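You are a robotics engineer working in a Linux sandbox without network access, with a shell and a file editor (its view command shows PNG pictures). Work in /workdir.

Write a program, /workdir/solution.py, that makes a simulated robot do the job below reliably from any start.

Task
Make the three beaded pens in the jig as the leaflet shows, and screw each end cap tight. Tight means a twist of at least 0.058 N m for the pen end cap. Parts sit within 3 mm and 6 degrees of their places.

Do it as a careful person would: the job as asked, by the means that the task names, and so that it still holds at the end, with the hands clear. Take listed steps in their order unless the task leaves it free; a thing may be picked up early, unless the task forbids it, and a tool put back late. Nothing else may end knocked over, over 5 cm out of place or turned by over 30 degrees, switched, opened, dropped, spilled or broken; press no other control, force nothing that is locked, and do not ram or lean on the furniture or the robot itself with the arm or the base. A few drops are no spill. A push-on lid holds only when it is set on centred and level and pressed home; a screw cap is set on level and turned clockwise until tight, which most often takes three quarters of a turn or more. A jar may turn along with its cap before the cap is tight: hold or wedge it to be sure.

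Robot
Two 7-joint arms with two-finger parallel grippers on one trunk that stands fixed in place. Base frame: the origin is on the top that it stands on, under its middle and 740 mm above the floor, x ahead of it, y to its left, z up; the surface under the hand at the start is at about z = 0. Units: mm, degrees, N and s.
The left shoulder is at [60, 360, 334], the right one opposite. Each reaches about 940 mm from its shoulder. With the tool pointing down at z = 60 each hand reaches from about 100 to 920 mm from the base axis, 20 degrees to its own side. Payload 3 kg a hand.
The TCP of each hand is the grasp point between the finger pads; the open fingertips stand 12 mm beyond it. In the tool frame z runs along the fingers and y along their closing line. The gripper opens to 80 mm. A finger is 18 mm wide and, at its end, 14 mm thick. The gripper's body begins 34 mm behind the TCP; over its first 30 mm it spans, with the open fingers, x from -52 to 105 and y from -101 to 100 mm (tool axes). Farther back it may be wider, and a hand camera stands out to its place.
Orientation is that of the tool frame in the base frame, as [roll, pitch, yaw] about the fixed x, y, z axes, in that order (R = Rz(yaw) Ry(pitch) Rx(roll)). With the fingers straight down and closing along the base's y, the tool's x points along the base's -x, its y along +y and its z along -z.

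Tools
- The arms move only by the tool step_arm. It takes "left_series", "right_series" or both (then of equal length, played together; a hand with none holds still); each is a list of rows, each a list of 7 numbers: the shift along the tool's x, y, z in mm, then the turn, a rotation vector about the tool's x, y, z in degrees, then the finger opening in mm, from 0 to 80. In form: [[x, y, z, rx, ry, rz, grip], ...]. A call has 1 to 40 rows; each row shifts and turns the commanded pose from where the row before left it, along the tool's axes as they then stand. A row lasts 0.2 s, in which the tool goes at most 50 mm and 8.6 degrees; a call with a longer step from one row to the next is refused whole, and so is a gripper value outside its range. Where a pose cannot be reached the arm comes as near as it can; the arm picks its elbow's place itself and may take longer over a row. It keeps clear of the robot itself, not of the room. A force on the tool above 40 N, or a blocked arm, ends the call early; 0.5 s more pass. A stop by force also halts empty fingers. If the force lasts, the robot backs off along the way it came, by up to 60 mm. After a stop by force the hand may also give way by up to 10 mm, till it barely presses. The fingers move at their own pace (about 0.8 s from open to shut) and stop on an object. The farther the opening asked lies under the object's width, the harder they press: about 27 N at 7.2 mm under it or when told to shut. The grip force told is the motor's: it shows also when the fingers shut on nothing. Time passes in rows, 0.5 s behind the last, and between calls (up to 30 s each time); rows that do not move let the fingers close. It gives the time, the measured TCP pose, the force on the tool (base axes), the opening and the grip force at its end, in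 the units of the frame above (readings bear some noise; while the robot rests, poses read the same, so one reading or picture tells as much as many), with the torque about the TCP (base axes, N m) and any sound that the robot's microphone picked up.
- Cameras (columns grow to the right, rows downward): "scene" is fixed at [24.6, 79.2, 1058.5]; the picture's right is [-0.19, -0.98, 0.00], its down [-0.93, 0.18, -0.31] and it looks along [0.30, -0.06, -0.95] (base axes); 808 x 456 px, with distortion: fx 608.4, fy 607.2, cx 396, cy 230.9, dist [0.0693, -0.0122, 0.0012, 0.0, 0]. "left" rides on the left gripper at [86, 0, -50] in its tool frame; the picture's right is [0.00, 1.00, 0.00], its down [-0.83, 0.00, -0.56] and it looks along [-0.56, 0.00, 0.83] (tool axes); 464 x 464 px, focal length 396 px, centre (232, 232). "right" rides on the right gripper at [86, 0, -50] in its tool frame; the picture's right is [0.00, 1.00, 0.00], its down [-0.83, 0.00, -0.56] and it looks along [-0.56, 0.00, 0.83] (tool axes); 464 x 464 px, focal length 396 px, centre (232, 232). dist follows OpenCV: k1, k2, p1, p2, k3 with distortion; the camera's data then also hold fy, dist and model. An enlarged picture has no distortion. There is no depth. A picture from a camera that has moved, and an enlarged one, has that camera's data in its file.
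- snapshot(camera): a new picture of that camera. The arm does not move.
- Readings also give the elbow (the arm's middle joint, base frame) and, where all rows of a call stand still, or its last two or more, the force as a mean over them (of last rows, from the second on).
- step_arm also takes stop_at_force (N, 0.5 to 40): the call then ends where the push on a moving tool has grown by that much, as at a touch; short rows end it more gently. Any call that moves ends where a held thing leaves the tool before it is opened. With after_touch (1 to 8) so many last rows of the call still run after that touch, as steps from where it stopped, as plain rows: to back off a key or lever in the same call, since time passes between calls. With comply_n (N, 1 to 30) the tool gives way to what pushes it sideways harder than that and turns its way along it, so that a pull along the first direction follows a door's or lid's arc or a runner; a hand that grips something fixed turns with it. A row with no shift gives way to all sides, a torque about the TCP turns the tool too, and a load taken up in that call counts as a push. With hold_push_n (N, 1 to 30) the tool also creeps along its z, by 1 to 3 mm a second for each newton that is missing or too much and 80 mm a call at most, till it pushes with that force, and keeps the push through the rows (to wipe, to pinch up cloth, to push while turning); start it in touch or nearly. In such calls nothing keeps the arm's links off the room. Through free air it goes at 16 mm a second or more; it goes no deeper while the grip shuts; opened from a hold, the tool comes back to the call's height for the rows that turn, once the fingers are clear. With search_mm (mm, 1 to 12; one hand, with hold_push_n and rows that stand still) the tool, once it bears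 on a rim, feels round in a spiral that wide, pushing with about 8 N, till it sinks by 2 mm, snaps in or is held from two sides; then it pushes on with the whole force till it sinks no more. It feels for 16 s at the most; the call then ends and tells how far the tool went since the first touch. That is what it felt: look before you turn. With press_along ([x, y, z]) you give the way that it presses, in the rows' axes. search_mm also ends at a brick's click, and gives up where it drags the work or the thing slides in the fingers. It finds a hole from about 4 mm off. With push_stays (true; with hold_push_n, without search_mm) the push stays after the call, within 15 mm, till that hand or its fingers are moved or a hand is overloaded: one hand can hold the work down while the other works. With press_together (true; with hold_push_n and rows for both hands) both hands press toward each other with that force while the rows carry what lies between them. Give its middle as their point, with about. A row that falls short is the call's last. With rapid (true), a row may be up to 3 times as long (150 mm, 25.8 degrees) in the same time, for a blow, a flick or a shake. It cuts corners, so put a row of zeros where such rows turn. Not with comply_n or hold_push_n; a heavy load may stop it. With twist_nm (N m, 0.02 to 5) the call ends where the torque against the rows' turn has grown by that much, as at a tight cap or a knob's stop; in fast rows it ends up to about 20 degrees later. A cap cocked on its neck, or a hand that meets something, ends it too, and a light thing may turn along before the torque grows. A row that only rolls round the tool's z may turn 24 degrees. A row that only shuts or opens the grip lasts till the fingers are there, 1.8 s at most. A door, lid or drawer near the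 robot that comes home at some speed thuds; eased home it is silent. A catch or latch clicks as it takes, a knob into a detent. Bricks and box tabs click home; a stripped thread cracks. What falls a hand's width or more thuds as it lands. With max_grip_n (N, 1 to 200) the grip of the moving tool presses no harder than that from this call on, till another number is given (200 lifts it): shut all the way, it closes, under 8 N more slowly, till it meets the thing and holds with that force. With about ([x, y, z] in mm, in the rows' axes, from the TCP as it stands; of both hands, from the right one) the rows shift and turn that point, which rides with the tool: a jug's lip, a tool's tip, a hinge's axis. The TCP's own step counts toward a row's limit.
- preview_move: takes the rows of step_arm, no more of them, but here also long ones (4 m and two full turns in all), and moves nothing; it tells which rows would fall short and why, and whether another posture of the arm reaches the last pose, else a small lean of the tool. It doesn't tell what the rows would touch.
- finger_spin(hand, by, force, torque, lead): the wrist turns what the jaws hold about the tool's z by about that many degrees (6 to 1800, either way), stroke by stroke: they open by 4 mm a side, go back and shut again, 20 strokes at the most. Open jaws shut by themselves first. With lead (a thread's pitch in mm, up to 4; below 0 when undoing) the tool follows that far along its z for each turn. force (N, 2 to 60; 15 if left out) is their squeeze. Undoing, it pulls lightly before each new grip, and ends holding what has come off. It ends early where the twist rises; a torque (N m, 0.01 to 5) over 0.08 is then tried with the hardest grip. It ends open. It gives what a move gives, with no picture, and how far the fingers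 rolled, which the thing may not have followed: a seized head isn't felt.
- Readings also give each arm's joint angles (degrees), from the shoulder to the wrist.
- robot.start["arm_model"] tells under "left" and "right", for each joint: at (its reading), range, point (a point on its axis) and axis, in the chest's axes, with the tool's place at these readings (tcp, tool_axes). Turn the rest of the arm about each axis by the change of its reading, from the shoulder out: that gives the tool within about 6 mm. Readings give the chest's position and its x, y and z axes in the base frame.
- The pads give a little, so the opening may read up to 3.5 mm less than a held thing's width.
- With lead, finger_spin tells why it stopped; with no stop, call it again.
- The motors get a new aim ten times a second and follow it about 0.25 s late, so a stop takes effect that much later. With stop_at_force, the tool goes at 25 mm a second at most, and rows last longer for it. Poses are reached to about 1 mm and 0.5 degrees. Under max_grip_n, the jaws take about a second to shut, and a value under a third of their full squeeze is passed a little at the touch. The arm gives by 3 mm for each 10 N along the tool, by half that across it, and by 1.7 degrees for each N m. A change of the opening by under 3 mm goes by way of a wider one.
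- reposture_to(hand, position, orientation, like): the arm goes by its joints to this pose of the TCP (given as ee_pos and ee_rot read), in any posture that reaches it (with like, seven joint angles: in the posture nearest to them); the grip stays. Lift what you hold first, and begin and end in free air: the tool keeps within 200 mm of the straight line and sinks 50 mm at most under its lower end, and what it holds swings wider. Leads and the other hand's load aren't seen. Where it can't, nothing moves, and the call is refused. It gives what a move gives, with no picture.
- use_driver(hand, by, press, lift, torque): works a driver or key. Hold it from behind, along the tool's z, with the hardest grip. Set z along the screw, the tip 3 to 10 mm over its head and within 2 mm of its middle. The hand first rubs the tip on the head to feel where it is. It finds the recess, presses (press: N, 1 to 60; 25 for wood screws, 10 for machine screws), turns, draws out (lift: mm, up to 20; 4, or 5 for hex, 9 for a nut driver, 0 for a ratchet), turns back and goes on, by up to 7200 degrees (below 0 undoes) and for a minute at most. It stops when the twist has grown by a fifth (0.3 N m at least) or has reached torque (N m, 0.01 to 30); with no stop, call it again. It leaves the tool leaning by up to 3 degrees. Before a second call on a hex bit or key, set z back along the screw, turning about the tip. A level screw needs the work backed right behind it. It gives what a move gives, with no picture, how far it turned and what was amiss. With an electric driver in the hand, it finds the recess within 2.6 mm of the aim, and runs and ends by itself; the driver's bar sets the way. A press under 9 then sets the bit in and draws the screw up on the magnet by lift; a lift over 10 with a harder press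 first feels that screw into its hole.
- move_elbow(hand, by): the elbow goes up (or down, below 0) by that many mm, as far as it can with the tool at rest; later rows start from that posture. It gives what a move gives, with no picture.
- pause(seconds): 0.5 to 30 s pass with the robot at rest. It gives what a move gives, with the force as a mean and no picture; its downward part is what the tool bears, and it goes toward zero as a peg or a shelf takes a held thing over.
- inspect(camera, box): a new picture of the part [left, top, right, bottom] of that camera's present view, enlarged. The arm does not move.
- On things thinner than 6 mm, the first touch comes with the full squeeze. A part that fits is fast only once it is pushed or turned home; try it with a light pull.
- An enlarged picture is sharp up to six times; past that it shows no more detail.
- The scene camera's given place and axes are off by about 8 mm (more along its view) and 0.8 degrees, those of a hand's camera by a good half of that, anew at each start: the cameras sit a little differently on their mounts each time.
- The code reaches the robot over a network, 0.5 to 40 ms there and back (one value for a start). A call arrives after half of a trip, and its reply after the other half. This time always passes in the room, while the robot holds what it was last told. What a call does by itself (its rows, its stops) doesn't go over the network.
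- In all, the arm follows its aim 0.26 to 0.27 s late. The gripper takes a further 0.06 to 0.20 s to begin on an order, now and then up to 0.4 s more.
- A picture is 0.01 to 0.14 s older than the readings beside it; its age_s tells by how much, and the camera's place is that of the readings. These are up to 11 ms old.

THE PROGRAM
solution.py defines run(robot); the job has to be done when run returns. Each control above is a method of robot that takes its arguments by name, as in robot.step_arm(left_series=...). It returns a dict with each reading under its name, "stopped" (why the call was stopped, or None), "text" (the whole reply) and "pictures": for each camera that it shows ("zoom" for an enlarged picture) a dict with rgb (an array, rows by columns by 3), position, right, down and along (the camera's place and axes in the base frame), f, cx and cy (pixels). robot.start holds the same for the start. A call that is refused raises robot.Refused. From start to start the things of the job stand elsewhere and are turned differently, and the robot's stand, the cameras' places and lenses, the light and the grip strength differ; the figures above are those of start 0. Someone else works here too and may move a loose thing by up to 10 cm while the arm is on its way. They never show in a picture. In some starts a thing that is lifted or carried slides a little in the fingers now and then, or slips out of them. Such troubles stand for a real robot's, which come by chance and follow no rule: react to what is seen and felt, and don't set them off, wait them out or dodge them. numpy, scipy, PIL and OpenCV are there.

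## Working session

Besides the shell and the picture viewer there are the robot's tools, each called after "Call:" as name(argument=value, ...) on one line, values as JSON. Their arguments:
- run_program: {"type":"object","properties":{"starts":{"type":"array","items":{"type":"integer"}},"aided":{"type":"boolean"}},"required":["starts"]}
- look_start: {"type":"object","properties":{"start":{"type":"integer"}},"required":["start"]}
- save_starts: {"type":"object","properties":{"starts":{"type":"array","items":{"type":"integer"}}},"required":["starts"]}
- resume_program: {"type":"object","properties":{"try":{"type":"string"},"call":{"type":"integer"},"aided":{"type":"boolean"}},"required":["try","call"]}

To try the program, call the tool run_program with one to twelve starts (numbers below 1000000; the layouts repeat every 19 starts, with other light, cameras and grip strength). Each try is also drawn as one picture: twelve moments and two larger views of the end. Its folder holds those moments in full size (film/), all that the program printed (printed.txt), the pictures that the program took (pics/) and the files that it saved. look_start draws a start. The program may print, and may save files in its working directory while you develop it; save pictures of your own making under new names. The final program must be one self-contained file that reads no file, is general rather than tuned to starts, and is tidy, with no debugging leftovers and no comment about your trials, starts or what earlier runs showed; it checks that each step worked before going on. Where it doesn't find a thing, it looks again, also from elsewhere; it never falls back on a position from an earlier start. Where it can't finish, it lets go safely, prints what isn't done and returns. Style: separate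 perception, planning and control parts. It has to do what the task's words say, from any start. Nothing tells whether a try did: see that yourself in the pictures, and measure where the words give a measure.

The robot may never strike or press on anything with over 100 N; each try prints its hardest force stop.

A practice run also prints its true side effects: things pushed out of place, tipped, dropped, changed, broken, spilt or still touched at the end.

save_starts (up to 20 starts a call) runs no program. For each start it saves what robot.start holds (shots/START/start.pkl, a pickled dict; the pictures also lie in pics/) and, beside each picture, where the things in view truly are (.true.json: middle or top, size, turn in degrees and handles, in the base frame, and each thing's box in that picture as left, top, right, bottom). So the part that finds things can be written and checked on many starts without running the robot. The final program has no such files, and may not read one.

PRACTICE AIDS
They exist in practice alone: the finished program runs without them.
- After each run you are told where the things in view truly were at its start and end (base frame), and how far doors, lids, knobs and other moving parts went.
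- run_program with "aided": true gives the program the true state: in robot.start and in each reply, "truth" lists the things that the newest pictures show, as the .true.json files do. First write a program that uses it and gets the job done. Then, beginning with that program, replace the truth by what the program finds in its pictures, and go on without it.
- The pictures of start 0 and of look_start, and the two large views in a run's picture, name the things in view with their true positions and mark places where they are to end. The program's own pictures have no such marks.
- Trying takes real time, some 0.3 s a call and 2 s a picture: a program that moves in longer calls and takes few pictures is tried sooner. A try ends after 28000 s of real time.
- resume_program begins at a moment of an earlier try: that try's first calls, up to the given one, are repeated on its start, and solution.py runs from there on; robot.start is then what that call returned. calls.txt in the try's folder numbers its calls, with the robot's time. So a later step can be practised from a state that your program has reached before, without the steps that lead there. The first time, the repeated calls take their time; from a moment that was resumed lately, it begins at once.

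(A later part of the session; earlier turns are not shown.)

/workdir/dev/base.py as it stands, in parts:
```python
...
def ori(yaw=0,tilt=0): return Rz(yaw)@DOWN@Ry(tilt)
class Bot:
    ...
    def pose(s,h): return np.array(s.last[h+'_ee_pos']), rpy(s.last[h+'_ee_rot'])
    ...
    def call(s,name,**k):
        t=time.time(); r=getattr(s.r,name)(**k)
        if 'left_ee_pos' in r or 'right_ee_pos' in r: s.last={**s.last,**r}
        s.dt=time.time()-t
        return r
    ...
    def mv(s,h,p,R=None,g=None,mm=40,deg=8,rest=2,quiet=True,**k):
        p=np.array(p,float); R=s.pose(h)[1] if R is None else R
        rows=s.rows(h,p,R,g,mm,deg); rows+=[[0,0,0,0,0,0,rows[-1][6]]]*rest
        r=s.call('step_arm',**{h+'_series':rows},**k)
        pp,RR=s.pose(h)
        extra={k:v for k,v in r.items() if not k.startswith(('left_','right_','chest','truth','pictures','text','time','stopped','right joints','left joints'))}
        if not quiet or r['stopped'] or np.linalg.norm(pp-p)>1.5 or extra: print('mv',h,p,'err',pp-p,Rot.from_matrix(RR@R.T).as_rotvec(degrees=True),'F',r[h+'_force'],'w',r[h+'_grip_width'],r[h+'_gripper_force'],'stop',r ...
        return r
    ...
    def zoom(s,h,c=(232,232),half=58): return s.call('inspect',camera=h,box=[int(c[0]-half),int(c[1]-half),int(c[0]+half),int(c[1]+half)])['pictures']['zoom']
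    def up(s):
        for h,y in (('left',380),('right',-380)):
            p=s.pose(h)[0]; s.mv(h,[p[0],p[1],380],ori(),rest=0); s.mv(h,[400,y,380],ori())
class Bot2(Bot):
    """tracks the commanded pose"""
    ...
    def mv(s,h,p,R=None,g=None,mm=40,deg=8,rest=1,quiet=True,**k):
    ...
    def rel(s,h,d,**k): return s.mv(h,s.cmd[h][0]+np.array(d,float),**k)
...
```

```bash
cd /workdir; d=$(ls -d runs/* | tail -1); head -8 $d/printed.txt
```

```text
mv right [343.  70. 175.] err [ 2.2 -2.3  0.2] [-0.1  0.  -0. ] F [-0.9, -0.7, 0.8] w 80.2 0.0 stop None t 10.7 {}
arr read [ 2.2 -2.3  0.2] cam [ 2.1 -2.2  0.3] cmd [0. 0. 0.] rot [-0.1  0.  -0. ] 10.7
mv right [343.  70. 175.] err [ 2.6 -2.4  0.3] [-0.  0. -0.] F [-0.4, 0.9, -0.8] w 80.2 0.0 stop None t 11.7 {}
zero read [ 2.6 -2.4  0.3] cam [ 2.5 -2.3  0.4] cmd [0. 0. 0.] rot [-0.  0. -0.] 11.7
mv right [343.  70. 175.] err [ 2.5 -2.3  0.3] [-0.  0. -0.] F [-0.3, 0.3, 0.1] w 80.2 0.0 stop None t 12.7 {}
zero read [ 2.5 -2.3  0.3] cam [ 2.5 -2.3  0.3] cmd [0. 0. 0.] rot [-0.  0. -0.] 12.7
pause read [ 2.6 -2.3  0.3] cam [ 2.5 -2.3  0.3] cmd [0. 0. 0.] rot [-0.  0. -0.] 15.3
corr read [-0.9 -0.2 -0.2] cam [-1.1 -0.2 -0.2] cmd [-2.08  1.84 -0.24] rot [-0.  0. -0.] 16.2
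```

```bash
cd /workdir; cat >> dev/base.py <<'EOF'
    def fine(s,h,p,tol=0.35,n=5):
        p=np.array(p,float); s.mv(h,p+[0,0,1.5]); s.mv(h,p,rest=0)
        for i in range(n):
            e=p-s.pose(h)[0]
            if np.hypot(*e[:2])<tol: break
            s.rel(h,e*[.8,.8,0],rest=0)
        return p-s.pose(h)[0]
def tr(r,*names):
    return ' '.join('%s %s %s t%s;'%(t['name'][-8:],t['centre'],t['yaw'],t['tilt']) for t in r.get('truth',[]) if any(n in t['name'] for n in names) and t['centre'][2]>50)
def short(r): print({k:v for k,v in r.items() if not k.startswith(('left_','chest','truth','pictures','text','right_j','right_el','right j','stops'))})
EOF
cat > dev/e9.py <<'EOF'
def run(robot):
    b=Bot2(robot); h='right'
    def mom(n=6):
        m=[b.call('pause',seconds=0.5)[h+'_moment'][2] for i in range(n)]
        return '%.3f+-%.3f'%(np.mean(m),np.std(m))
    P=min([t['centre'] for t in robot.start['truth'] if 'cap' in t['name']],key=lambda c:np.hypot(c[0]-260,c[1]))[:2]
    b.up()
    b.mv('left',[300,620,330],ori(45))
    b.mv(h,[380,-225,200],ori(),g=14)
    b.fine(h,[380,-225,155]); b.rel(h,[0,0,-29],mm=10)
    b.rel(h,[0,0,0],g=0,rest=2)
    b.mv(h,[380,-225,190],mm=20)
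    b.mv(h,[343,-100,200],ori(0),rest=0)
    b.fine(h,[343,70,172])
    b.rel(h,[0,0,-46],mm=3,stop_at_force=4)
    b.mv(h,b.pose(h)[0],g=14,rest=2)
    b.rel(h,[0,0,70])
    b.mv(h,[*P,200],ori(0),g=24)
    b.mv(h,[*P,40])
    b.fine(h,[*P,14])
    b.rel(h,[0,0,0],g=0,rest=2,max_grip_n=15); off=b.pose(h)[0]-[*P,0]
    b.mv(h,[*P,200])
    b.mv(h,[343,70,175],ori(0)); b.zoom(h,(232,350),80)
    print('fine',b.fine(h,[343+off[0],70,166]))
    r=b.rel(h,[0,0,-10],mm=1,stop_at_force=3)
    print('cap bottom',b.pose(h)[0][2]-off[2])
    if b.pose(h)[0][2]-off[2]>147:
        r=b.call('step_arm',right_series=[[0,0,0,0,0,0,0]]*2,hold_push_n=5,search_mm=2); short(r)
    b.zoom(h,(232,350),80)
    r=b.call('snapshot',camera=h); print(tr(r,'pink pen','cap'))
    for k in range(3):
        r=b.call('finger_spin',hand=h,by=1440,force=20,torque=0.07,lead=0.6); short(r)
        r2=b.call('snapshot',camera=h); print(tr(r2,'pink pen','cap'))
        if r['stopped'] or r['fingers rolled']<700: break
    b.call('step_arm',right_series=[[0,0,0,0,0,0,0]],max_grip_n=200)
    for k in range(14):
        r=b.call('step_arm',right_series=[[0,0,0,0,0,2.5,0]]*2)
        print(k,r['stopped'],r.get('heard'),r[h+'_ee_rot'][2],r[h+'_grip_width'],mom(5),tr(r,'cap','pink pen'))
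EOF
cat dev/base.py dev/kin.py dev/e9.py > solution.py
```

```text
(no output)
```

Call:
run_program(starts=[0,5], aided=true)

```text
start 0: the program ran to its end; ended at 212 s after 132 calls; force stops 0; side effects: pen end0 is still touched; picture: runs/012_start0/film.png
truly, at the start (base frame, mm): pen beading jig middle [335.0, 10.0, 24.0], turned -90.0 degrees; pink pen barrel middle [380.0, -225.0, 77.0], turned -90.0 degrees; round green bead middle [211.0, 199.0, 7.0], turned 166.0 degrees; daisy bead middle [447.0, 333.0, 11.0], turned -155.0 degrees; round pink bead middle [189.0, 296.0, 7.0], turned -101.0 degrees; teal pen barrel middle [380.0, -285.0, 77.0], turned -90.0 degrees; round orange bead middle [220.0, 130.0, 7.0], turned 119.0 degrees; wooden barrel bead middle [195.0, -9.0, 11.0], turned 16.0 degrees; round blue bead middle [344.0, 284.0, 15.0], turned -63.0 degrees; black pen barrel middle [380.0, -165.0, 77.0], turned -90.0 degrees; round red bead middle [390.0, 422.0, 7.0], turned 56.0 degrees; gold lantern bead middle [213.0, 395.0, 11.0], turned -13.0 degrees; round purple bead middle [416.0, 111.0, 7.0], turned -123.0 degrees; pen end cap middle [260.0, 2.0, 8.0], turned -157.0 degrees; pen end cap middle [205.0, -112.0, 8.0], turned 154.0 degrees; pen end cap middle [460.0, -444.0, 8.0], turned 122.0 degrees
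truly, at the end (base frame, mm): pen beading jig middle [335.0, 10.0, 24.0], turned -90.0 degrees; pink pen barrel middle [343.0, 70.0, 81.0], turned -132.0 degrees; round green bead middle [211.0, 199.0, 7.0], turned 166.0 degrees; daisy bead middle [447.0, 333.0, 11.0], turned -155.0 degrees; round pink bead middle [189.0, 296.0, 7.0], turned -101.0 degrees; round orange bead middle [220.0, 130.0, 7.0], turned 119.0 degrees; wooden barrel bead middle [195.0, -9.0, 11.0], turned 16.0 degrees; round blue bead middle [344.0, 284.0, 15.0], turned -63.0 degrees; black pen barrel middle [380.0, -165.0, 77.0], turned -90.0 degrees; round red bead middle [390.0, 422.0, 7.0], turned 56.0 degrees; gold lantern bead middle [213.0, 395.0, 11.0], turned -13.0 degrees; round purple bead middle [416.0, 111.0, 7.0], turned -123.0 degrees; pen end cap middle [342.0, 70.0, 151.0], turned 162.0 degrees; pen end cap middle [205.0, -112.0, 8.0], turned 154.0 degrees; round black bead middle [275.0, 237.0, 20.0], turned -90.0 degrees; beaded pen leaflet middle [571.0, -14.0, 133.0], turned -89.0 degrees
}
fine [ 0.   0.4 -0.4]
mv right [342.4   70.08 156.  ] err [-0.1   0.22  3.9 ] [-0.1 -0.1 -0. ] F [0.6, 0.3, 0.0] w 12.0 13.4 stop stopped in row 9 (right hand): the force on the tool changed by as much as was asked; the commanded pose now lies on the row's line, as far along as the tool got t 51.0 {}
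cap bottom 145.20000000000002
n barrel [342.0, 70.0, 81.0] -90.0 t0;  end cap [342.0, 70.0, 153.0] -157.0 t0;
{'stopped': 'the twist at the wrist rose to the torque asked for', 'time': 126.2, 'right_ee_pos': [342.5, 69.9, 157.8], 'right_ee_rot': [179.5, 0.0, -156.4], 'right_force': [-0.4, 0.7, 0.1], 'right_mean force': [0.24, 0.14, 0.11], 'right_moment': [-0.01, 0.02, -0.01], 'right_grip_width': 20.6, 'right_gripper_force': 0.0, 'fingers rolled': 1062.0, 'strokes': 8}
n barrel [343.0, 69.0, 81.0] -90.0 t2;  end cap [343.0, 66.0, 151.0] -153.0 t2;
0 None None -161.1 11.9 0.012+-0.021 n barrel [342.0, 70.0, 81.0] -95.0 t1;  end cap [342.0, 69.0, 151.0] -158.0 t1;
1 None None -166.4 11.9 0.008+-0.029 n barrel [342.0, 70.0, 81.0] -100.0 t1;  end cap [342.0, 69.0, 151.0] -163.0 t1;
2 None None -171.0 12.0 0.056+-0.021 n barrel [343.0, 70.0, 81.0] -103.0 t1;  end cap [342.0, 69.0, 151.0] -167.0 t1;
3 None None -176.2 12.0 0.050+-0.024 n barrel [343.0, 70.0, 81.0] -104.0 t0;  end cap [342.0, 70.0, 151.0] -171.0 t0;
4 None None 179.0 12.0 0.062+-0.013 n barrel [343.0, 70.0, 81.0] -105.0 t0;  end cap [342.0, 70.0, 151.0] -172.0 t0;
5 None None 173.8 11.9 0.078+-0.025 n barrel [343.0, 70.0, 81.0] -106.0 t0;  end cap [342.0, 70.0, 151.0] -173.0 t0;
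6 None None 168.7 11.9 0.060+-0.013 n barrel [343.0, 70.0, 81.0] -106.0 t0;  end cap [342.0, 70.0, 151.0] -173.0 t0;
7 None None 163.9 11.9 0.050+-0.017 n barrel [343.0, 70.0, 81.0] -106.0 t0;  end cap [343.0, 70.0, 151.0] -173.0 t0;
8 None None 158.9 12.0 0.076+-0.021 n barrel [343.0, 70.0, 81.0] -108.0 t1;  end cap [342.0, 70.0, 151.0] -175.0 t1;
9 None None 153.9 12.0 0.068+-0.017 n barrel [343.0, 70.0, 81.0] -111.0 t0;  end cap [342.0, 70.0, 151.0] -178.0 t0;
10 None None 149.0 12.0 0.066+-0.014 n barrel [343.0, 70.0, 81.0] -114.0 t0;  end cap [343.0, 70.0, 151.0] 179.0 t0;
11 None None 143.9 11.7 0.004+-0.022 n barrel [343.0, 70.0, 81.0] -118.0 t0;  end cap [343.0, 70.0, 151.0] 176.0 t0;
12 None None 138.8 11.7 -0.038+-0.019 n barrel [343.0, 70.0, 81.0] -123.0 t0;  end cap [343.0, 69.0, 151.0] 171.0 t0;
13 None None 133.8 11.7 -0.066+-0.027 n barrel [343.0, 70.0, 81.0] -128.0 t0;  end cap [343.0, 69.0, 151.0] 166.0 t0;

start 5: the program ran to its end; ended at 218 s after 136 calls; force stops 0; side effects: pen end0 is still touched; picture: runs/012_start5/film.png
truly, at the start (base frame, mm): pen beading jig middle [335.0, 10.0, 24.0], turned -90.0 degrees; pink pen barrel middle [380.0, -225.0, 77.0], turned -90.0 degrees; round green bead middle [248.0, -27.0, 7.0], turned 118.0 degrees; daisy bead middle [238.0, 286.0, 19.0], turned -65.0 degrees; round pink bead middle [182.0, -54.0, 7.0], turned -166.0 degrees; teal pen barrel middle [380.0, -285.0, 77.0], turned -90.0 degrees; round orange bead middle [206.0, 38.0, 7.0], turned 170.0 degrees; wooden barrel bead middle [214.0, 209.0, 11.0], turned -97.0 degrees; round blue bead middle [413.0, 91.0, 7.0], turned 40.0 degrees; black pen barrel middle [380.0, -165.0, 77.0], turned -90.0 degrees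; round red bead middle [266.0, 194.0, 15.0], turned 92.0 degrees; gold lantern bead middle [312.0, 185.0, 19.0], turned 146.0 degrees; round purple bead middle [195.0, 116.0, 7.0], turned -87.0 degrees; pen end cap middle [255.0, 10.0, 8.0], turned 58.0 degrees; pen end cap middle [353.0, -365.0, 8.0], turned 111.0 degrees; pen end cap middle [491.0, -317.0, 8.0], turned -68.0 degrees
truly, at the end (base frame, mm): pen beading jig middle [335.0, 10.0, 24.0], turned -90.0 degrees; pink pen barrel middle [343.0, 70.0, 81.0], turned -166.0 degrees; round green bead middle [248.0, -27.0, 7.0], turned 118.0 degrees; daisy bead middle [238.0, 286.0, 19.0], turned -65.0 degrees; round orange bead middle [206.0, 38.0, 7.0], turned 170.0 degrees; wooden barrel bead middle [214.0, 209.0, 11.0], turned -97.0 degrees; round blue bead middle [413.0, 91.0, 7.0], turned 40.0 degrees; black pen barrel middle [380.0, -165.0, 77.0], turned -90.0 degrees; round red bead middle [266.0, 194.0, 15.0], turned 92.0 degrees; gold lantern bead middle [312.0, 185.0, 19.0], turned 146.0 degrees; round purple bead middle [195.0, 116.0, 7.0], turned -87.0 degrees; pen end cap middle [343.0, 69.0, 151.0], turned -18.0 degrees; pen end cap middle [353.0, -365.0, 8.0], turned 111.0 degrees; beaded pen leaflet middle [550.0, 31.0, 133.0], turned -91.0 degrees; round black bead middle [275.0, 237.0, 20.0], turned -90.0 degrees; bead peg board middle [335.0, 265.0, 13.0], turned -90.0 degrees
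, 0.5] w 12.4 13.1 stop None t 47.0 {}
fine [ 0.6 -0.5 -0.5]
mv right [343.04  69.92 156.  ] err [-0.84  0.88  3.9 ] [-0.  -0.4  0. ] F [0.2, -0.6, 0.9] w 12.4 12.8 stop stopped in row 9 (right hand): the force on the tool changed by as much as was asked; the commanded pose now lies on the row's line, as far along as the tool got t 54.7 {}
cap bottom 145.5
n barrel [342.0, 70.0, 81.0] -90.0 t0;  end cap [342.0, 71.0, 153.0] 58.0 t0;
{'stopped': 'the twist at the wrist rose to the torque asked for', 'time': 130.9, 'right_ee_pos': [342.4, 69.4, 157.3], 'right_ee_rot': [179.9, 0.0, -156.1], 'right_force': [0.7, 0.1, 0.4], 'right_mean force': [0.06, -0.1, 0.04], 'right_moment': [0.02, 0.01, 0.0], 'right_grip_width': 19.9, 'right_gripper_force': 0.1, 'fingers rolled': 1078.0, 'strokes': 8}
n barrel [343.0, 70.0, 81.0] -101.0 t0;  end cap [343.0, 70.0, 151.0] 48.0 t0;
0 None None -161.0 12.0 0.064+-0.008 n barrel [343.0, 70.0, 81.0] -105.0 t0;  end cap [343.0, 70.0, 151.0] 43.0 t0;
1 None None -166.1 12.1 0.068+-0.007 n barrel [343.0, 70.0, 81.0] -108.0 t0;  end cap [343.0, 69.0, 151.0] 40.0 t0;
2 None None -170.9 12.1 0.072+-0.012 n barrel [344.0, 70.0, 81.0] -111.0 t1;  end cap [344.0, 70.0, 151.0] 37.0 t1;
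3 None None -175.9 12.2 0.050+-0.019 n barrel [343.0, 70.0, 82.0] -114.0 t0;  end cap [344.0, 70.0, 152.0] 34.0 t1;
4 None None 178.9 12.2 -0.004+-0.027 n barrel [343.0, 70.0, 82.0] -119.0 t0;  end cap [344.0, 70.0, 152.0] 29.0 t0;
5 None None 174.0 12.2 -0.038+-0.020 n barrel [343.0, 70.0, 82.0] -125.0 t0;  end cap [343.0, 70.0, 152.0] 24.0 t0;
6 None None 169.0 12.2 -0.050+-0.009 n barrel [343.0, 70.0, 82.0] -130.0 t0;  end cap [343.0, 70.0, 152.0] 19.0 t0;
7 None None 164.1 12.1 -0.054+-0.022 n barrel [343.0, 70.0, 82.0] -136.0 t0;  end cap [342.0, 70.0, 152.0] 12.0 t0;
8 None None 158.9 12.1 -0.008+-0.007 n barrel [343.0, 70.0, 81.0] -141.0 t0;  end cap [343.0, 70.0, 151.0] 7.0 t0;
9 None None 153.9 12.1 -0.008+-0.028 n barrel [343.0, 70.0, 81.0] -146.0 t0;  end cap [343.0, 69.0, 151.0] 2.0 t0;
10 None None 149.0 12.1 -0.010+-0.020 n barrel [343.0, 70.0, 81.0] -151.0 t0;  end cap [343.0, 69.0, 151.0] -3.0 t0;
11 None None 144.0 12.1 0.008+-0.007 n barrel [343.0, 70.0, 81.0] -156.0 t0;  end cap [343.0, 69.0, 151.0] -8.0 t0;
12 None None 139.1 12.1 0.038+-0.017 n barrel [343.0, 70.0, 81.0] -161.0 t0;  end cap [343.0, 70.0, 151.0] -13.0 t0;
13 None None 133.9 12.1 0.062+-0.025 n barrel [343.0, 70.0, 81.0] -166.0 t0;  end cap [343.0, 69.0, 151.0] -18.0 t0;
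```

```bash
cd /workdir; for d in $(ls -d runs/* | tail -2); do ls -l --time-style=full-iso $d/printed.txt;  grep -v '^mv' $d/printed.txt | cut -c1-600; done
```

```text
-rw-r--r-- 1 agent agent 2892 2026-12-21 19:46:19.200206589 +0000 runs/012_start0/printed.txt
fine [ 0.   0.4 -0.4]
cap bottom 145.20000000000002
n barrel [342.0, 70.0, 81.0] -90.0 t0;  end cap [342.0, 70.0, 153.0] -157.0 t0;
{'stopped': 'the twist at the wrist rose to the torque asked for', 'time': 126.2, 'right_ee_pos': [342.5, 69.9, 157.8], 'right_ee_rot': [179.5, 0.0, -156.4], 'right_force': [-0.4, 0.7, 0.1], 'right_mean force': [0.24, 0.14, 0.11], 'right_moment': [-0.01, 0.02, -0.01], 'right_grip_width': 20.6, 'right_gripper_force': 0.0, 'fingers rolled': 1062.0, 'strokes': 8}
n barrel [343.0, 69.0, 81.0] -90.0 t2;  end cap [343.0, 66.0, 151.0] -153.0 t2;
0 None None -161.1 11.9 0.012+-0.021 n barrel [342.0, 70.0, 81.0] -95.0 t1;  end cap [342.0, 69.0, 151.0] -158.0 t1;
1 None None -166.4 11.9 0.008+-0.029 n barrel [342.0, 70.0, 81.0] -100.0 t1;  end cap [342.0, 69.0, 151.0] -163.0 t1;
2 None None -171.0 12.0 0.056+-0.021 n barrel [343.0, 70.0, 81.0] -103.0 t1;  end cap [342.0, 69.0, 151.0] -167.0 t1;
3 None None -176.2 12.0 0.050+-0.024 n barrel [343.0, 70.0, 81.0] -104.0 t0;  end cap [342.0, 70.0, 151.0] -171.0 t0;
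4 None None 179.0 12.0 0.062+-0.013 n barrel [343.0, 70.0, 81.0] -105.0 t0;  end cap [342.0, 70.0, 151.0] -172.0 t0;
5 None None 173.8 11.9 0.078+-0.025 n barrel [343.0, 70.0, 81.0] -106.0 t0;  end cap [342.0, 70.0, 151.0] -173.0 t0;
6 None None 168.7 11.9 0.060+-0.013 n barrel [343.0, 70.0, 81.0] -106.0 t0;  end cap [342.0, 70.0, 151.0] -173.0 t0;
7 None None 163.9 11.9 0.050+-0.017 n barrel [343.0, 70.0, 81.0] -106.0 t0;  end cap [343.0, 70.0, 151.0] -173.0 t0;
8 None None 158.9 12.0 0.076+-0.021 n barrel [343.0, 70.0, 81.0] -108.0 t1;  end cap [342.0, 70.0, 151.0] -175.0 t1;
9 None None 153.9 12.0 0.068+-0.017 n barrel [343.0, 70.0, 81.0] -111.0 t0;  end cap [342.0, 70.0, 151.0] -178.0 t0;
10 None None 149.0 12.0 0.066+-0.014 n barrel [343.0, 70.0, 81.0] -114.0 t0;  end cap [343.0, 70.0, 151.0] 179.0 t0;
11 None None 143.9 11.7 0.004+-0.022 n barrel [343.0, 70.0, 81.0] -118.0 t0;  end cap [343.0, 70.0, 151.0] 176.0 t0;
12 None None 138.8 11.7 -0.038+-0.019 n barrel [343.0, 70.0, 81.0] -123.0 t0;  end cap [343.0, 69.0, 151.0] 171.0 t0;
13 None None 133.8 11.7 -0.066+-0.027 n barrel [343.0, 70.0, 81.0] -128.0 t0;  end cap [343.0, 69.0, 151.0] 166.0 t0;
-rw-r--r-- 1 agent agent 3775 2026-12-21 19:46:27.420207012 +0000 runs/012_start5/printed.txt
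fine [ 0.6 -0.5 -0.5]
cap bottom 145.5
n barrel [342.0, 70.0, 81.0] -90.0 t0;  end cap [342.0, 71.0, 153.0] 58.0 t0;
{'stopped': 'the twist at the wrist rose to the torque asked for', 'time': 130.9, 'right_ee_pos': [342.4, 69.4, 157.3], 'right_ee_rot': [179.9, 0.0, -156.1], 'right_force': [0.7, 0.1, 0.4], 'right_mean force': [0.06, -0.1, 0.04], 'right_moment': [0.02, 0.01, 0.0], 'right_grip_width': 19.9, 'right_gripper_force': 0.1, 'fingers rolled': 1078.0, 'strokes': 8}
n barrel [343.0, 70.0, 81.0] -101.0 t0;  end cap [343.0, 70.0, 151.0] 48.0 t0;
0 None None -161.0 12.0 0.064+-0.008 n barrel [343.0, 70.0, 81.0] -105.0 t0;  end cap [343.0, 70.0, 151.0] 43.0 t0;
1 None None -166.1 12.1 0.068+-0.007 n barrel [343.0, 70.0, 81.0] -108.0 t0;  end cap [343.0, 69.0, 151.0] 40.0 t0;
2 None None -170.9 12.1 0.072+-0.012 n barrel [344.0, 70.0, 81.0] -111.0 t1;  end cap [344.0, 70.0, 151.0] 37.0 t1;
3 None None -175.9 12.2 0.050+-0.019 n barrel [343.0, 70.0, 82.0] -114.0 t0;  end cap [344.0, 70.0, 152.0] 34.0 t1;
4 None None 178.9 12.2 -0.004+-0.027 n barrel [343.0, 70.0, 82.0] -119.0 t0;  end cap [344.0, 70.0, 152.0] 29.0 t0;
5 None None 174.0 12.2 -0.038+-0.020 n barrel [343.0, 70.0, 82.0] -125.0 t0;  end cap [343.0, 70.0, 152.0] 24.0 t0;
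6 None None 169.0 12.2 -0.050+-0.009 n barrel [343.0, 70.0, 82.0] -130.0 t0;  end cap [343.0, 70.0, 152.0] 19.0 t0;
7 None None 164.1 12.1 -0.054+-0.022 n barrel [343.0, 70.0, 82.0] -136.0 t0;  end cap [342.0, 70.0, 152.0] 12.0 t0;
8 None None 158.9 12.1 -0.008+-0.007 n barrel [343.0, 70.0, 81.0] -141.0 t0;  end cap [343.0, 70.0, 151.0] 7.0 t0;
9 None None 153.9 12.1 -0.008+-0.028 n barrel [343.0, 70.0, 81.0] -146.0 t0;  end cap [343.0, 69.0, 151.0] 2.0 t0;
10 None None 149.0 12.1 -0.010+-0.020 n barrel [343.0, 70.0, 81.0] -151.0 t0;  end cap [343.0, 69.0, 151.0] -3.0 t0;
11 None None 144.0 12.1 0.008+-0.007 n barrel [343.0, 70.0, 81.0] -156.0 t0;  end cap [343.0, 69.0, 151.0] -8.0 t0;
12 None None 139.1 12.1 0.038+-0.017 n barrel [343.0, 70.0, 81.0] -161.0 t0;  end cap [343.0, 70.0, 151.0] -13.0 t0;
13 None None 133.9 12.1 0.062+-0.025 n barrel [343.0, 70.0, 81.0] -166.0 t0;  end cap [343.0, 69.0, 151.0] -18.0 t0;
```

```bash
cd /workdir; python3 - <<'EOF'
s=open('dev/e9.py').read()
i=s.index("    for k in range(3):\n        r=b.call('finger_spin'")
s=s[:i]+'''    var=int(robot.start['pictures']['left']['rgb'].sum())%3
    tq=[0.05,0.07,0.08][var]
    def st(r):
        c=[t for t in r['truth'] if 'cap' in t['name'] and t['centre'][2]>50][0]; p=[t for t in r['truth'] if 'pink pen' in t['name']][0]
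        return int(p['yaw']),int((c['yaw']-p['yaw'])%360)
    for k in range(3):
        r=b.call('finger_spin',hand=h,by=1440,force=20,torque=tq,lead=0.7); print('SPIN',tq,r['stopped'],r['fingers rolled'],r['strokes'],r['time'])
        r2=b.call('snapshot',camera=h); print('ST',st(r2))
        if r['stopped']: break
    b.call('step_arm',right_series=[[0,0,0,0,0,0,0]],max_grip_n=200)
    log=[]
    for k in range(24):
        r=b.call('step_arm',right_series=[[0,0,0,0,0,1.2,0]]); log.append((*st(r),r[h+'_moment'][2]))
        if len(log)>5 and np.mean([x[2] for x in log[-6:]])>0.066: break
    print('CW',r[h+'_gripper_force'],log)
    b.call('step_arm',right_series=[[0,0,0,0,0,0,22]]); r=b.call('pause',seconds=1); print('ST',st(r))
    b.call('step_arm',right_series=[[0,0,0,0,0,0,0]]); log=[]
    for k in range(50):
        r=b.call('step_arm',right_series=[[0,0,0,0,0,-1.5,0]]); log.append((*st(r),r[h+'_moment'][2]))
    print('CCW',log)
    print(' '*2500)
'''
open('dev/e10.py','w').write(s)
EOF
cat dev/base.py dev/kin.py dev/e10.py > solution.py
```

```text
(no output)
```

Call:
run_program(starts=[0,5,19,24], aided=true)

```text
start 0: the program ran to its end; ended at 194 s after 122 calls; force stops 0; side effects: pen end0 is still touched; picture: runs/013_start0/film.png
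truly, at the start (base frame, mm): pen beading jig middle [335.0, 10.0, 24.0], turned -90.0 degrees; pink pen barrel middle [380.0, -225.0, 77.0], turned -90.0 degrees; round green bead middle [211.0, 199.0, 7.0], turned 166.0 degrees; daisy bead middle [447.0, 333.0, 11.0], turned -155.0 degrees; round pink bead middle [189.0, 296.0, 7.0], turned -101.0 degrees; teal pen barrel middle [380.0, -285.0, 77.0], turned -90.0 degrees; round orange bead middle [220.0, 130.0, 7.0], turned 119.0 degrees; wooden barrel bead middle [195.0, -9.0, 11.0], turned 16.0 degrees; round blue bead middle [344.0, 284.0, 15.0], turned -63.0 degrees; black pen barrel middle [380.0, -165.0, 77.0], turned -90.0 degrees; round red bead middle [390.0, 422.0, 7.0], turned 56.0 degrees; gold lantern bead middle [213.0, 395.0, 11.0], turned -13.0 degrees; round purple bead middle [416.0, 111.0, 7.0], turned -123.0 degrees; pen end cap middle [260.0, 2.0, 8.0], turned -157.0 degrees; pen end cap middle [205.0, -112.0, 8.0], turned 154.0 degrees; pen end cap middle [460.0, -444.0, 8.0], turned 122.0 degrees
truly, at the end (base frame, mm): pen beading jig middle [335.0, 10.0, 24.0], turned -90.0 degrees; pink pen barrel middle [343.0, 70.0, 81.0], turned -82.0 degrees; round green bead middle [211.0, 199.0, 7.0], turned 166.0 degrees; daisy bead middle [447.0, 333.0, 11.0], turned -155.0 degrees; round pink bead middle [189.0, 296.0, 7.0], turned -101.0 degrees; round orange bead middle [220.0, 130.0, 7.0], turned 119.0 degrees; wooden barrel bead middle [195.0, -9.0, 11.0], turned 16.0 degrees; round blue bead middle [344.0, 284.0, 15.0], turned -63.0 degrees; round red bead middle [390.0, 422.0, 7.0], turned 56.0 degrees; gold lantern bead middle [213.0, 395.0, 11.0], turned -13.0 degrees; round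 purple bead middle [416.0, 111.0, 7.0], turned -123.0 degrees; pen end cap middle [342.0, 69.0, 151.0], turned -92.0 degrees; pen end cap middle [205.0, -112.0, 8.0], turned 154.0 degrees; round black bead middle [275.0, 237.0, 20.0], turned -90.0 degrees; beaded pen leaflet middle [571.0, -14.0, 133.0], turned -89.0 degrees; bead peg board middle [335.0, 265.0, 13.0], turned -90.0 degrees

start 5: the program crashed; ended at 74 s after 53 calls; force stops 0; side effects: pen pink is still touched; picture: runs/013_start5/film.png
truly, at the start (base frame, mm): pen beading jig middle [335.0, 10.0, 24.0], turned -90.0 degrees; pink pen barrel middle [380.0, -225.0, 77.0], turned -90.0 degrees; round green bead middle [248.0, -27.0, 7.0], turned 118.0 degrees; daisy bead middle [238.0, 286.0, 19.0], turned -65.0 degrees; round pink bead middle [182.0, -54.0, 7.0], turned -166.0 degrees; teal pen barrel middle [380.0, -285.0, 77.0], turned -90.0 degrees; round orange bead middle [206.0, 38.0, 7.0], turned 170.0 degrees; wooden barrel bead middle [214.0, 209.0, 11.0], turned -97.0 degrees; round blue bead middle [413.0, 91.0, 7.0], turned 40.0 degrees; black pen barrel middle [380.0, -165.0, 77.0], turned -90.0 degrees; round red bead middle [266.0, 194.0, 15.0], turned 92.0 degrees; gold lantern bead middle [312.0, 185.0, 19.0], turned 146.0 degrees; round purple bead middle [195.0, 116.0, 7.0], turned -87.0 degrees; pen end cap middle [255.0, 10.0, 8.0], turned 58.0 degrees; pen end cap middle [353.0, -365.0, 8.0], turned 111.0 degrees; pen end cap middle [491.0, -317.0, 8.0], turned -68.0 degrees
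truly, at the end (base frame, mm): pen beading jig middle [335.0, 10.0, 24.0], turned -90.0 degrees; pink pen barrel middle [343.0, 71.0, 81.0], turned -90.0 degrees; round green bead middle [248.0, -27.0, 7.0], turned 118.0 degrees; daisy bead middle [238.0, 286.0, 19.0], turned -65.0 degrees; teal pen barrel middle [380.0, -285.0, 77.0], turned -90.0 degrees; round orange bead middle [206.0, 38.0, 7.0], turned 170.0 degrees; wooden barrel bead middle [214.0, 209.0, 11.0], turned -97.0 degrees; round blue bead middle [413.0, 91.0, 7.0], turned 40.0 degrees; black pen barrel middle [380.0, -165.0, 77.0], turned -90.0 degrees; round red bead middle [266.0, 194.0, 15.0], turned 92.0 degrees; gold lantern bead middle [312.0, 185.0, 19.0], turned 146.0 degrees; round purple bead middle [195.0, 116.0, 7.0], turned -87.0 degrees; pen end cap middle [245.0, 60.0, 8.0], turned 44.0 degrees; pen end cap middle [353.0, -365.0, 8.0], turned 111.0 degrees; beaded pen leaflet middle [550.0, 31.0, 133.0], turned -91.0 degrees; round black bead middle [275.0, 237.0, 20.0], turned -90.0 degrees
 263.9 380. ] err [ 1.6  2.8 -0.9] [-0. -0.  0.] F [-0.3, -0.3, 0.5] w 79.8 0.1 stop None t 1.5 {}
mv left [300. 620. 330.] err [ 3.  -1.4 -0.7] [-0.14  0.14  0.1 ] F [0.5, -0.6, 0.3] w 79.8 0.0 stop None t 8.7 {}
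mv right [ 380.  -225.   156.5] err [-1.5 -4.   0.4] [ 0.   0.2 -0.1] F [-0.6, 0.7, 0.5] w 14.1 0.0 stop None t 11.8 {}
mv right [343.   70.  173.5] err [ 1.  -2.2 -2.7] [ 0.   0.2 -0.1] F [0.5, -0.4, -0.7] w 2.3 25.3 stop None t 23.8 {}
mv right [342.92  71.6  126.  ] err [-0.02 -0.6   4.4 ] [-0.1 -0.2 -0.1] F [0.3, -0.6, 0.3] w 2.3 25.2 stop stopped in row 16 (right hand): the force on the tool changed by as much as was asked; the commanded pose now lies on the row's line, as far along as the tool got t 32.1 {}
mv right [255.  10. 200.] err [ 2.6 -1.  -3.3] [ 0.   0.2 -0.1] F [0.1, 1.0, -0.3] w 24.6 0.0 stop None t 35.9 {}
mv right [255.  10.  40.] err [-0.6 -2.2 -3. ] [-0.1  0.3 -0.1] F [-0.6, 0.5, 0.8] w 24.6 0.0 stop None t 37.5 {}
mv right [343.  70. 175.] err [ 1.6 -1.8  2. ] [-0.1  0.3 -0.1] F [0.0, 0.5, 0.0] w 0.2 0.7 stop None t 47.9 {}
fine [ 0.3 -0.1  0. ]
mv right [343.48  70.16 156.  ] err [-0.18 -0.06  6.  ] [-0.1  0.2 -0.1] F [0.7, 0.6, 0.5] w 0.2 0.2 stop stopped in row 5 (right hand): the force on the tool changed by as much as was asked; the commanded pose now lies on the row's line, as far along as the tool got t 55.0 {}
cap bottom 147.5
{'stopped': None, 'time': 72.1, 'right_ee_pos': [343.8, 71.9, 162.0], 'right_ee_rot': [179.6, 0.0, 179.1], 'right_force': [0.2, 0.0, 4.9], 'right_mean force': [0.0, 0.0, 4.94], 'right_moment': [0.02, 0.01, -0.01], 'right_grip_width': 0.2, 'right_gripper_force': 1.2, 'the right tool went since the first touch': [0.1, 1.4, 0.0]}
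n barrel [343.0, 71.0, 81.0] -90.0 t1;
SPIN 0.05 the jaws are shut, and hold nothing 0.0 0 74.2
Traceback (most recent call last):
  File "solution.py", line 144, in run
    r2=b.call('snapshot',camera=h); print('ST',st(r2))
                                               ~~^^^^
  File "solution.py", line 140, in st
    c=[t for t in r['truth'] if 'cap' in t['name'] and t['centre'][2]>50][0]; p=[t for t in r['truth'] if 'pink pen' in t['name']][0]
      ~~~~~~~~~~~~~~~~~~~~~~~~~~~~~~~~~~~~~~~~~~~~~~~~~~~~~~~~~~~~~~~~~~~^^^
IndexError: list index out of range

start 19: the program ran to its end; ended at 189 s after 119 calls; force stops 0; side effects: pen end0 is still touched; picture: runs/013_start19/film.png
truly, at the start (base frame, mm): pen beading jig middle [335.0, 10.0, 24.0], turned -90.0 degrees; pink pen barrel middle [380.0, -225.0, 77.0], turned -90.0 degrees; round green bead middle [211.0, 199.0, 7.0], turned 166.0 degrees; daisy bead middle [447.0, 333.0, 11.0], turned -155.0 degrees; round pink bead middle [189.0, 296.0, 7.0], turned -101.0 degrees; teal pen barrel middle [380.0, -285.0, 77.0], turned -90.0 degrees; round orange bead middle [220.0, 130.0, 7.0], turned 119.0 degrees; wooden barrel bead middle [195.0, -9.0, 11.0], turned 16.0 degrees; round blue bead middle [344.0, 284.0, 15.0], turned -63.0 degrees; black pen barrel middle [380.0, -165.0, 77.0], turned -90.0 degrees; round red bead middle [390.0, 422.0, 7.0], turned 56.0 degrees; gold lantern bead middle [213.0, 395.0, 11.0], turned -13.0 degrees; round purple bead middle [416.0, 111.0, 7.0], turned -123.0 degrees; pen end cap middle [260.0, 2.0, 8.0], turned -157.0 degrees; pen end cap middle [205.0, -112.0, 8.0], turned 154.0 degrees; pen end cap middle [460.0, -444.0, 8.0],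 turned 122.0 degrees
truly, at the end (base frame, mm): pen beading jig middle [335.0, 10.0, 24.0], turned -90.0 degrees; pink pen barrel middle [343.0, 70.0, 81.0], turned -81.0 degrees; round green bead middle [211.0, 199.0, 7.0], turned 166.0 degrees; daisy bead middle [447.0, 333.0, 11.0], turned -155.0 degrees; round pink bead middle [189.0, 296.0, 7.0], turned -101.0 degrees; round orange bead middle [220.0, 130.0, 7.0], turned 119.0 degrees; wooden barrel bead middle [195.0, -9.0, 11.0], turned 16.0 degrees; round blue bead middle [344.0, 284.0, 15.0], turned -63.0 degrees; round red bead middle [390.0, 422.0, 7.0], turned 56.0 degrees; gold lantern bead middle [213.0, 395.0, 11.0], turned -13.0 degrees; round purple bead middle [416.0, 111.0, 7.0], turned -123.0 degrees; pen end cap middle [344.0, 70.0, 151.0], turned -89.0 degrees; pen end cap middle [205.0, -112.0, 8.0], turned 154.0 degrees; round black bead middle [275.0, 237.0, 20.0], turned -90.0 degrees; beaded pen leaflet middle [571.0, -14.0, 133.0], turned -89.0 degrees; bead peg board middle [335.0, 265.0, 13.0], turned -90.0 degrees

start 24: the program ran to its end; ended at 195 s after 119 calls; force stops 0; side effects: pen end0 is still touched; picture: runs/013_start24/film.png
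truly, at the start (base frame, mm): pen beading jig middle [335.0, 10.0, 24.0], turned -90.0 degrees; pink pen barrel middle [380.0, -225.0, 77.0], turned -90.0 degrees; round green bead middle [248.0, -27.0, 7.0], turned 118.0 degrees; daisy bead middle [238.0, 286.0, 19.0], turned -65.0 degrees; round pink bead middle [182.0, -54.0, 7.0], turned -166.0 degrees; teal pen barrel middle [380.0, -285.0, 77.0], turned -90.0 degrees; round orange bead middle [206.0, 38.0, 7.0], turned 170.0 degrees; wooden barrel bead middle [214.0, 209.0, 11.0], turned -97.0 degrees; round blue bead middle [413.0, 91.0, 7.0], turned 40.0 degrees; black pen barrel middle [380.0, -165.0, 77.0], turned -90.0 degrees; round red bead middle [266.0, 194.0, 15.0], turned 92.0 degrees; gold lantern bead middle [312.0, 185.0, 19.0], turned 146.0 degrees; round purple bead middle [195.0, 116.0, 7.0], turned -87.0 degrees; pen end cap middle [255.0, 10.0, 8.0], turned 58.0 degrees; pen end cap middle [353.0, -365.0, 8.0], turned 111.0 degrees; beaded pen leaflet middle [550.0, 31.0, 133.0], turned -91.0 degrees
truly, at the end (base frame, mm): pen beading jig middle [335.0, 10.0, 24.0], turned -90.0 degrees; pink pen barrel middle [343.0, 70.0, 81.0], turned -82.0 degrees; round green bead middle [248.0, -27.0, 7.0], turned 118.0 degrees; daisy bead middle [238.0, 286.0, 19.0], turned -65.0 degrees; round pink bead middle [182.0, -54.0, 7.0], turned -166.0 degrees; teal pen barrel middle [380.0, -285.0, 77.0], turned -90.0 degrees; round orange bead middle [206.0, 38.0, 7.0], turned 170.0 degrees; wooden barrel bead middle [214.0, 209.0, 11.0], turned -97.0 degrees; round blue bead middle [413.0, 91.0, 7.0], turned 40.0 degrees; black pen barrel middle [380.0, -165.0, 77.0], turned -90.0 degrees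; round red bead middle [266.0, 194.0, 15.0], turned 92.0 degrees; gold lantern bead middle [312.0, 185.0, 19.0], turned 146.0 degrees; round purple bead middle [195.0, 116.0, 7.0], turned -87.0 degrees; pen end cap middle [342.0, 69.0, 151.0], turned 134.0 degrees; pen end cap middle [353.0, -365.0, 8.0], turned 111.0 degrees; beaded pen leaflet middle [550.0, 31.0, 133.0], turned -91.0 degrees
```

```bash
cd /workdir; for d in $(ls -d runs/* | tail -4); do ls -l --time-style=full-iso $d/printed.txt | cut -c35-;  grep -E '^(SPIN|ST|CW|CCW|cap b)' $d/printed.txt | sed 's/, / /g; s/) (/|/g; s/0\.0/./g' | cut -c1-900; done
```

```text
-12-21 19:50:46.984230767 +0000 runs/013_start0/printed.txt
cap bottom 145.5
SPIN .7 None 111. 7 118.0
ST (-92 305)
SPIN .7 the twist at the wrist rose to the torque asked for 19.0 2 138.1
ST (-94 296)
CW 27.0 [(-95 296 -.1|-96 296 .5|-98 296 .3|-99 296 .|-100 296 .2|-101 296 .3|-102 296 .3|-103 296 .6|-104 295 .3|-104 294 .4|-105 294 .6|-105 293 .8|-106 293 .|-108 293 .9|-109 293 .8|-110 293 .8|-111 293 .5|-112 293 .7|-113 293 .7)]
ST (-102 294)
CCW [(-98 293 -.2|-97 293 .|-95 293 -.1|-94 293 .2|-93 294 .3|-91 293 -.2|-89 293 .|-88 294 -.1|-86 293 -.1|-85 293 -.3|-83 293 .|-82 293 -.5|-80 293 .1|-79 293 -.4|-78 294 -.1|-77 294 -.5|-76 294 -.7|-75 295 -.3|-75 296 -.5|-74 297 -.4|-74 298 -.8|-74 300 -.5|-73 300 -.4|-73 302 -.2|-73 303 -.7|-74 306 -.9|-74 307 -.7|-75 310 -.7|-76 312 -.7|-77 315 -.3|-78 317 .|-79 320 -.1|-81 323 .|-81 325 -.3|-82 327 -.2|-83 330 -.1|-82 330 .2|-82 332 -.2|-82 333 -.4|-82 335 -.2|-82 336 -.3|-82 338 .2|-82 339 -.1|-82 341 -.2|-82 342 .2|-82 344 -.1|-82 345 .2|-82 347 -.2|-82 348 -.3|-82 350 -.1)]
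-12-21 19:50:38.552219947 +0000 runs/013_start19/printed.txt
cap bottom 145.6
SPIN .7 None 94. 6 114.0
ST (-98 85)
SPIN .7 the twist at the wrist rose to the torque asked for 142.0 3 138.6
ST (-95 294)
CW 43.3 [(-96 293 -.2|-97 293 .2|-98 293 .1|-99 293 .|-101 293 .3|-102 293 .4|-103 293 .6|-104 293 .8|-105 293 .9|-107 293 .8|-107 292 .5)]
ST (-98 293)
CCW [(-96 294 -.2|-94 293 -.2|-93 294 .1|-91 293 -.1|-89 293 -.1|-88 293 -.1|-87 294 .1|-85 293 .|-84 293 .|-82 293 -.1|-81 294 .|-79 293 -.5|-78 293 -.4|-77 294 -.6|-76 294 -.8|-75 295 -.9|-75 297 -.7|-74 297 -.9|-74 299 -.4|-73 299 -.4|-73 300 -0.1|-73 302 -.7|-73 303 -.8|-73 305 -.6|-74 307 -0.1|-75 310 -.4|-76 312 -.2|-77 315 -.3|-78 317 .|-79 320 -.1|-80 322 -.4|-81 325 -.1|-81 327 .1|-81 328 .1|-82 330 -.2|-82 332 .3|-82 333 -.1|-82 335 .1|-82 336 .2|-82 338 -.1|-81 338 -.5|-81 340 .4|-81 341 -.6|-81 343 -.2|-81 344 .1|-81 346 .2|-81 347 -.3|-81 349 -.2|-81 350 -.4|-81 352 -.1)]
6-12-21 19:51:00.992221103 +0000 runs/013_start24/printed.txt
cap bottom 145.39999999999998
SPIN .8 None 111. 7 117.2
ST (-93 154)
SPIN .8 the twist at the wrist rose to the torque asked for 34.0 2 139.0
ST (-90 148)
CW 23.9 [(-91 148 .3|-92 148 .|-93 148 .2|-94 148 .|-96 148 .2|-97 148 .|-98 148 .6|-99 148 .5|-101 149 .6|-101 148 .4|-103 149 .3|-104 148 .8|-105 148 .8|-106 148 .3|-107 148 .6|-108 148 .8|-109 148 .4|-109 148 0.11)]
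ST (-90 148)
CCW [(-88 148 -.2|-87 148 .1|-85 148 .1|-84 149 -.1|-82 148 .|-81 149 -.2|-79 148 .3|-78 149 -.5|-77 149 -.3|-76 150 -.5|-76 151 -.8|-75 152 -.6|-75 153 -.4|-74 153 -.7|-74 155 -.7|-73 155 -.7|-73 157 -.8|-73 158 -.9|-73 160 -.6|-73 161 -.4|-73 163 -.5|-73 164 -.6|-75 168 -.5|-77 171 -.4|-79 175 -.1|-82 180 -.1|-83 182 -.1|-83 183 .1|-83 185 .1|-83 187 .|-83 188 -.1|-83 189 .1|-83 191 -.4|-82 192 -.5|-82 193 -.3|-82 195 .5|-82 196 -.3|-82 197 -.2|-82 199 -.4|-82 200 -.2|-82 202 -.1|-83 204 -.2|-83 206 .2|-83 207 -.2|-82 208 -.3|-82 210 .2|-82 211 -.4|-82 212 -.2|-83 215 -.3|-82 216 .1)]
-12-21 19:48:53.528214538 +0000 runs/013_start5/printed.txt
cap bottom 147.5
SPIN .5 the jaws are shut and hold nothing . 0 74.2
```

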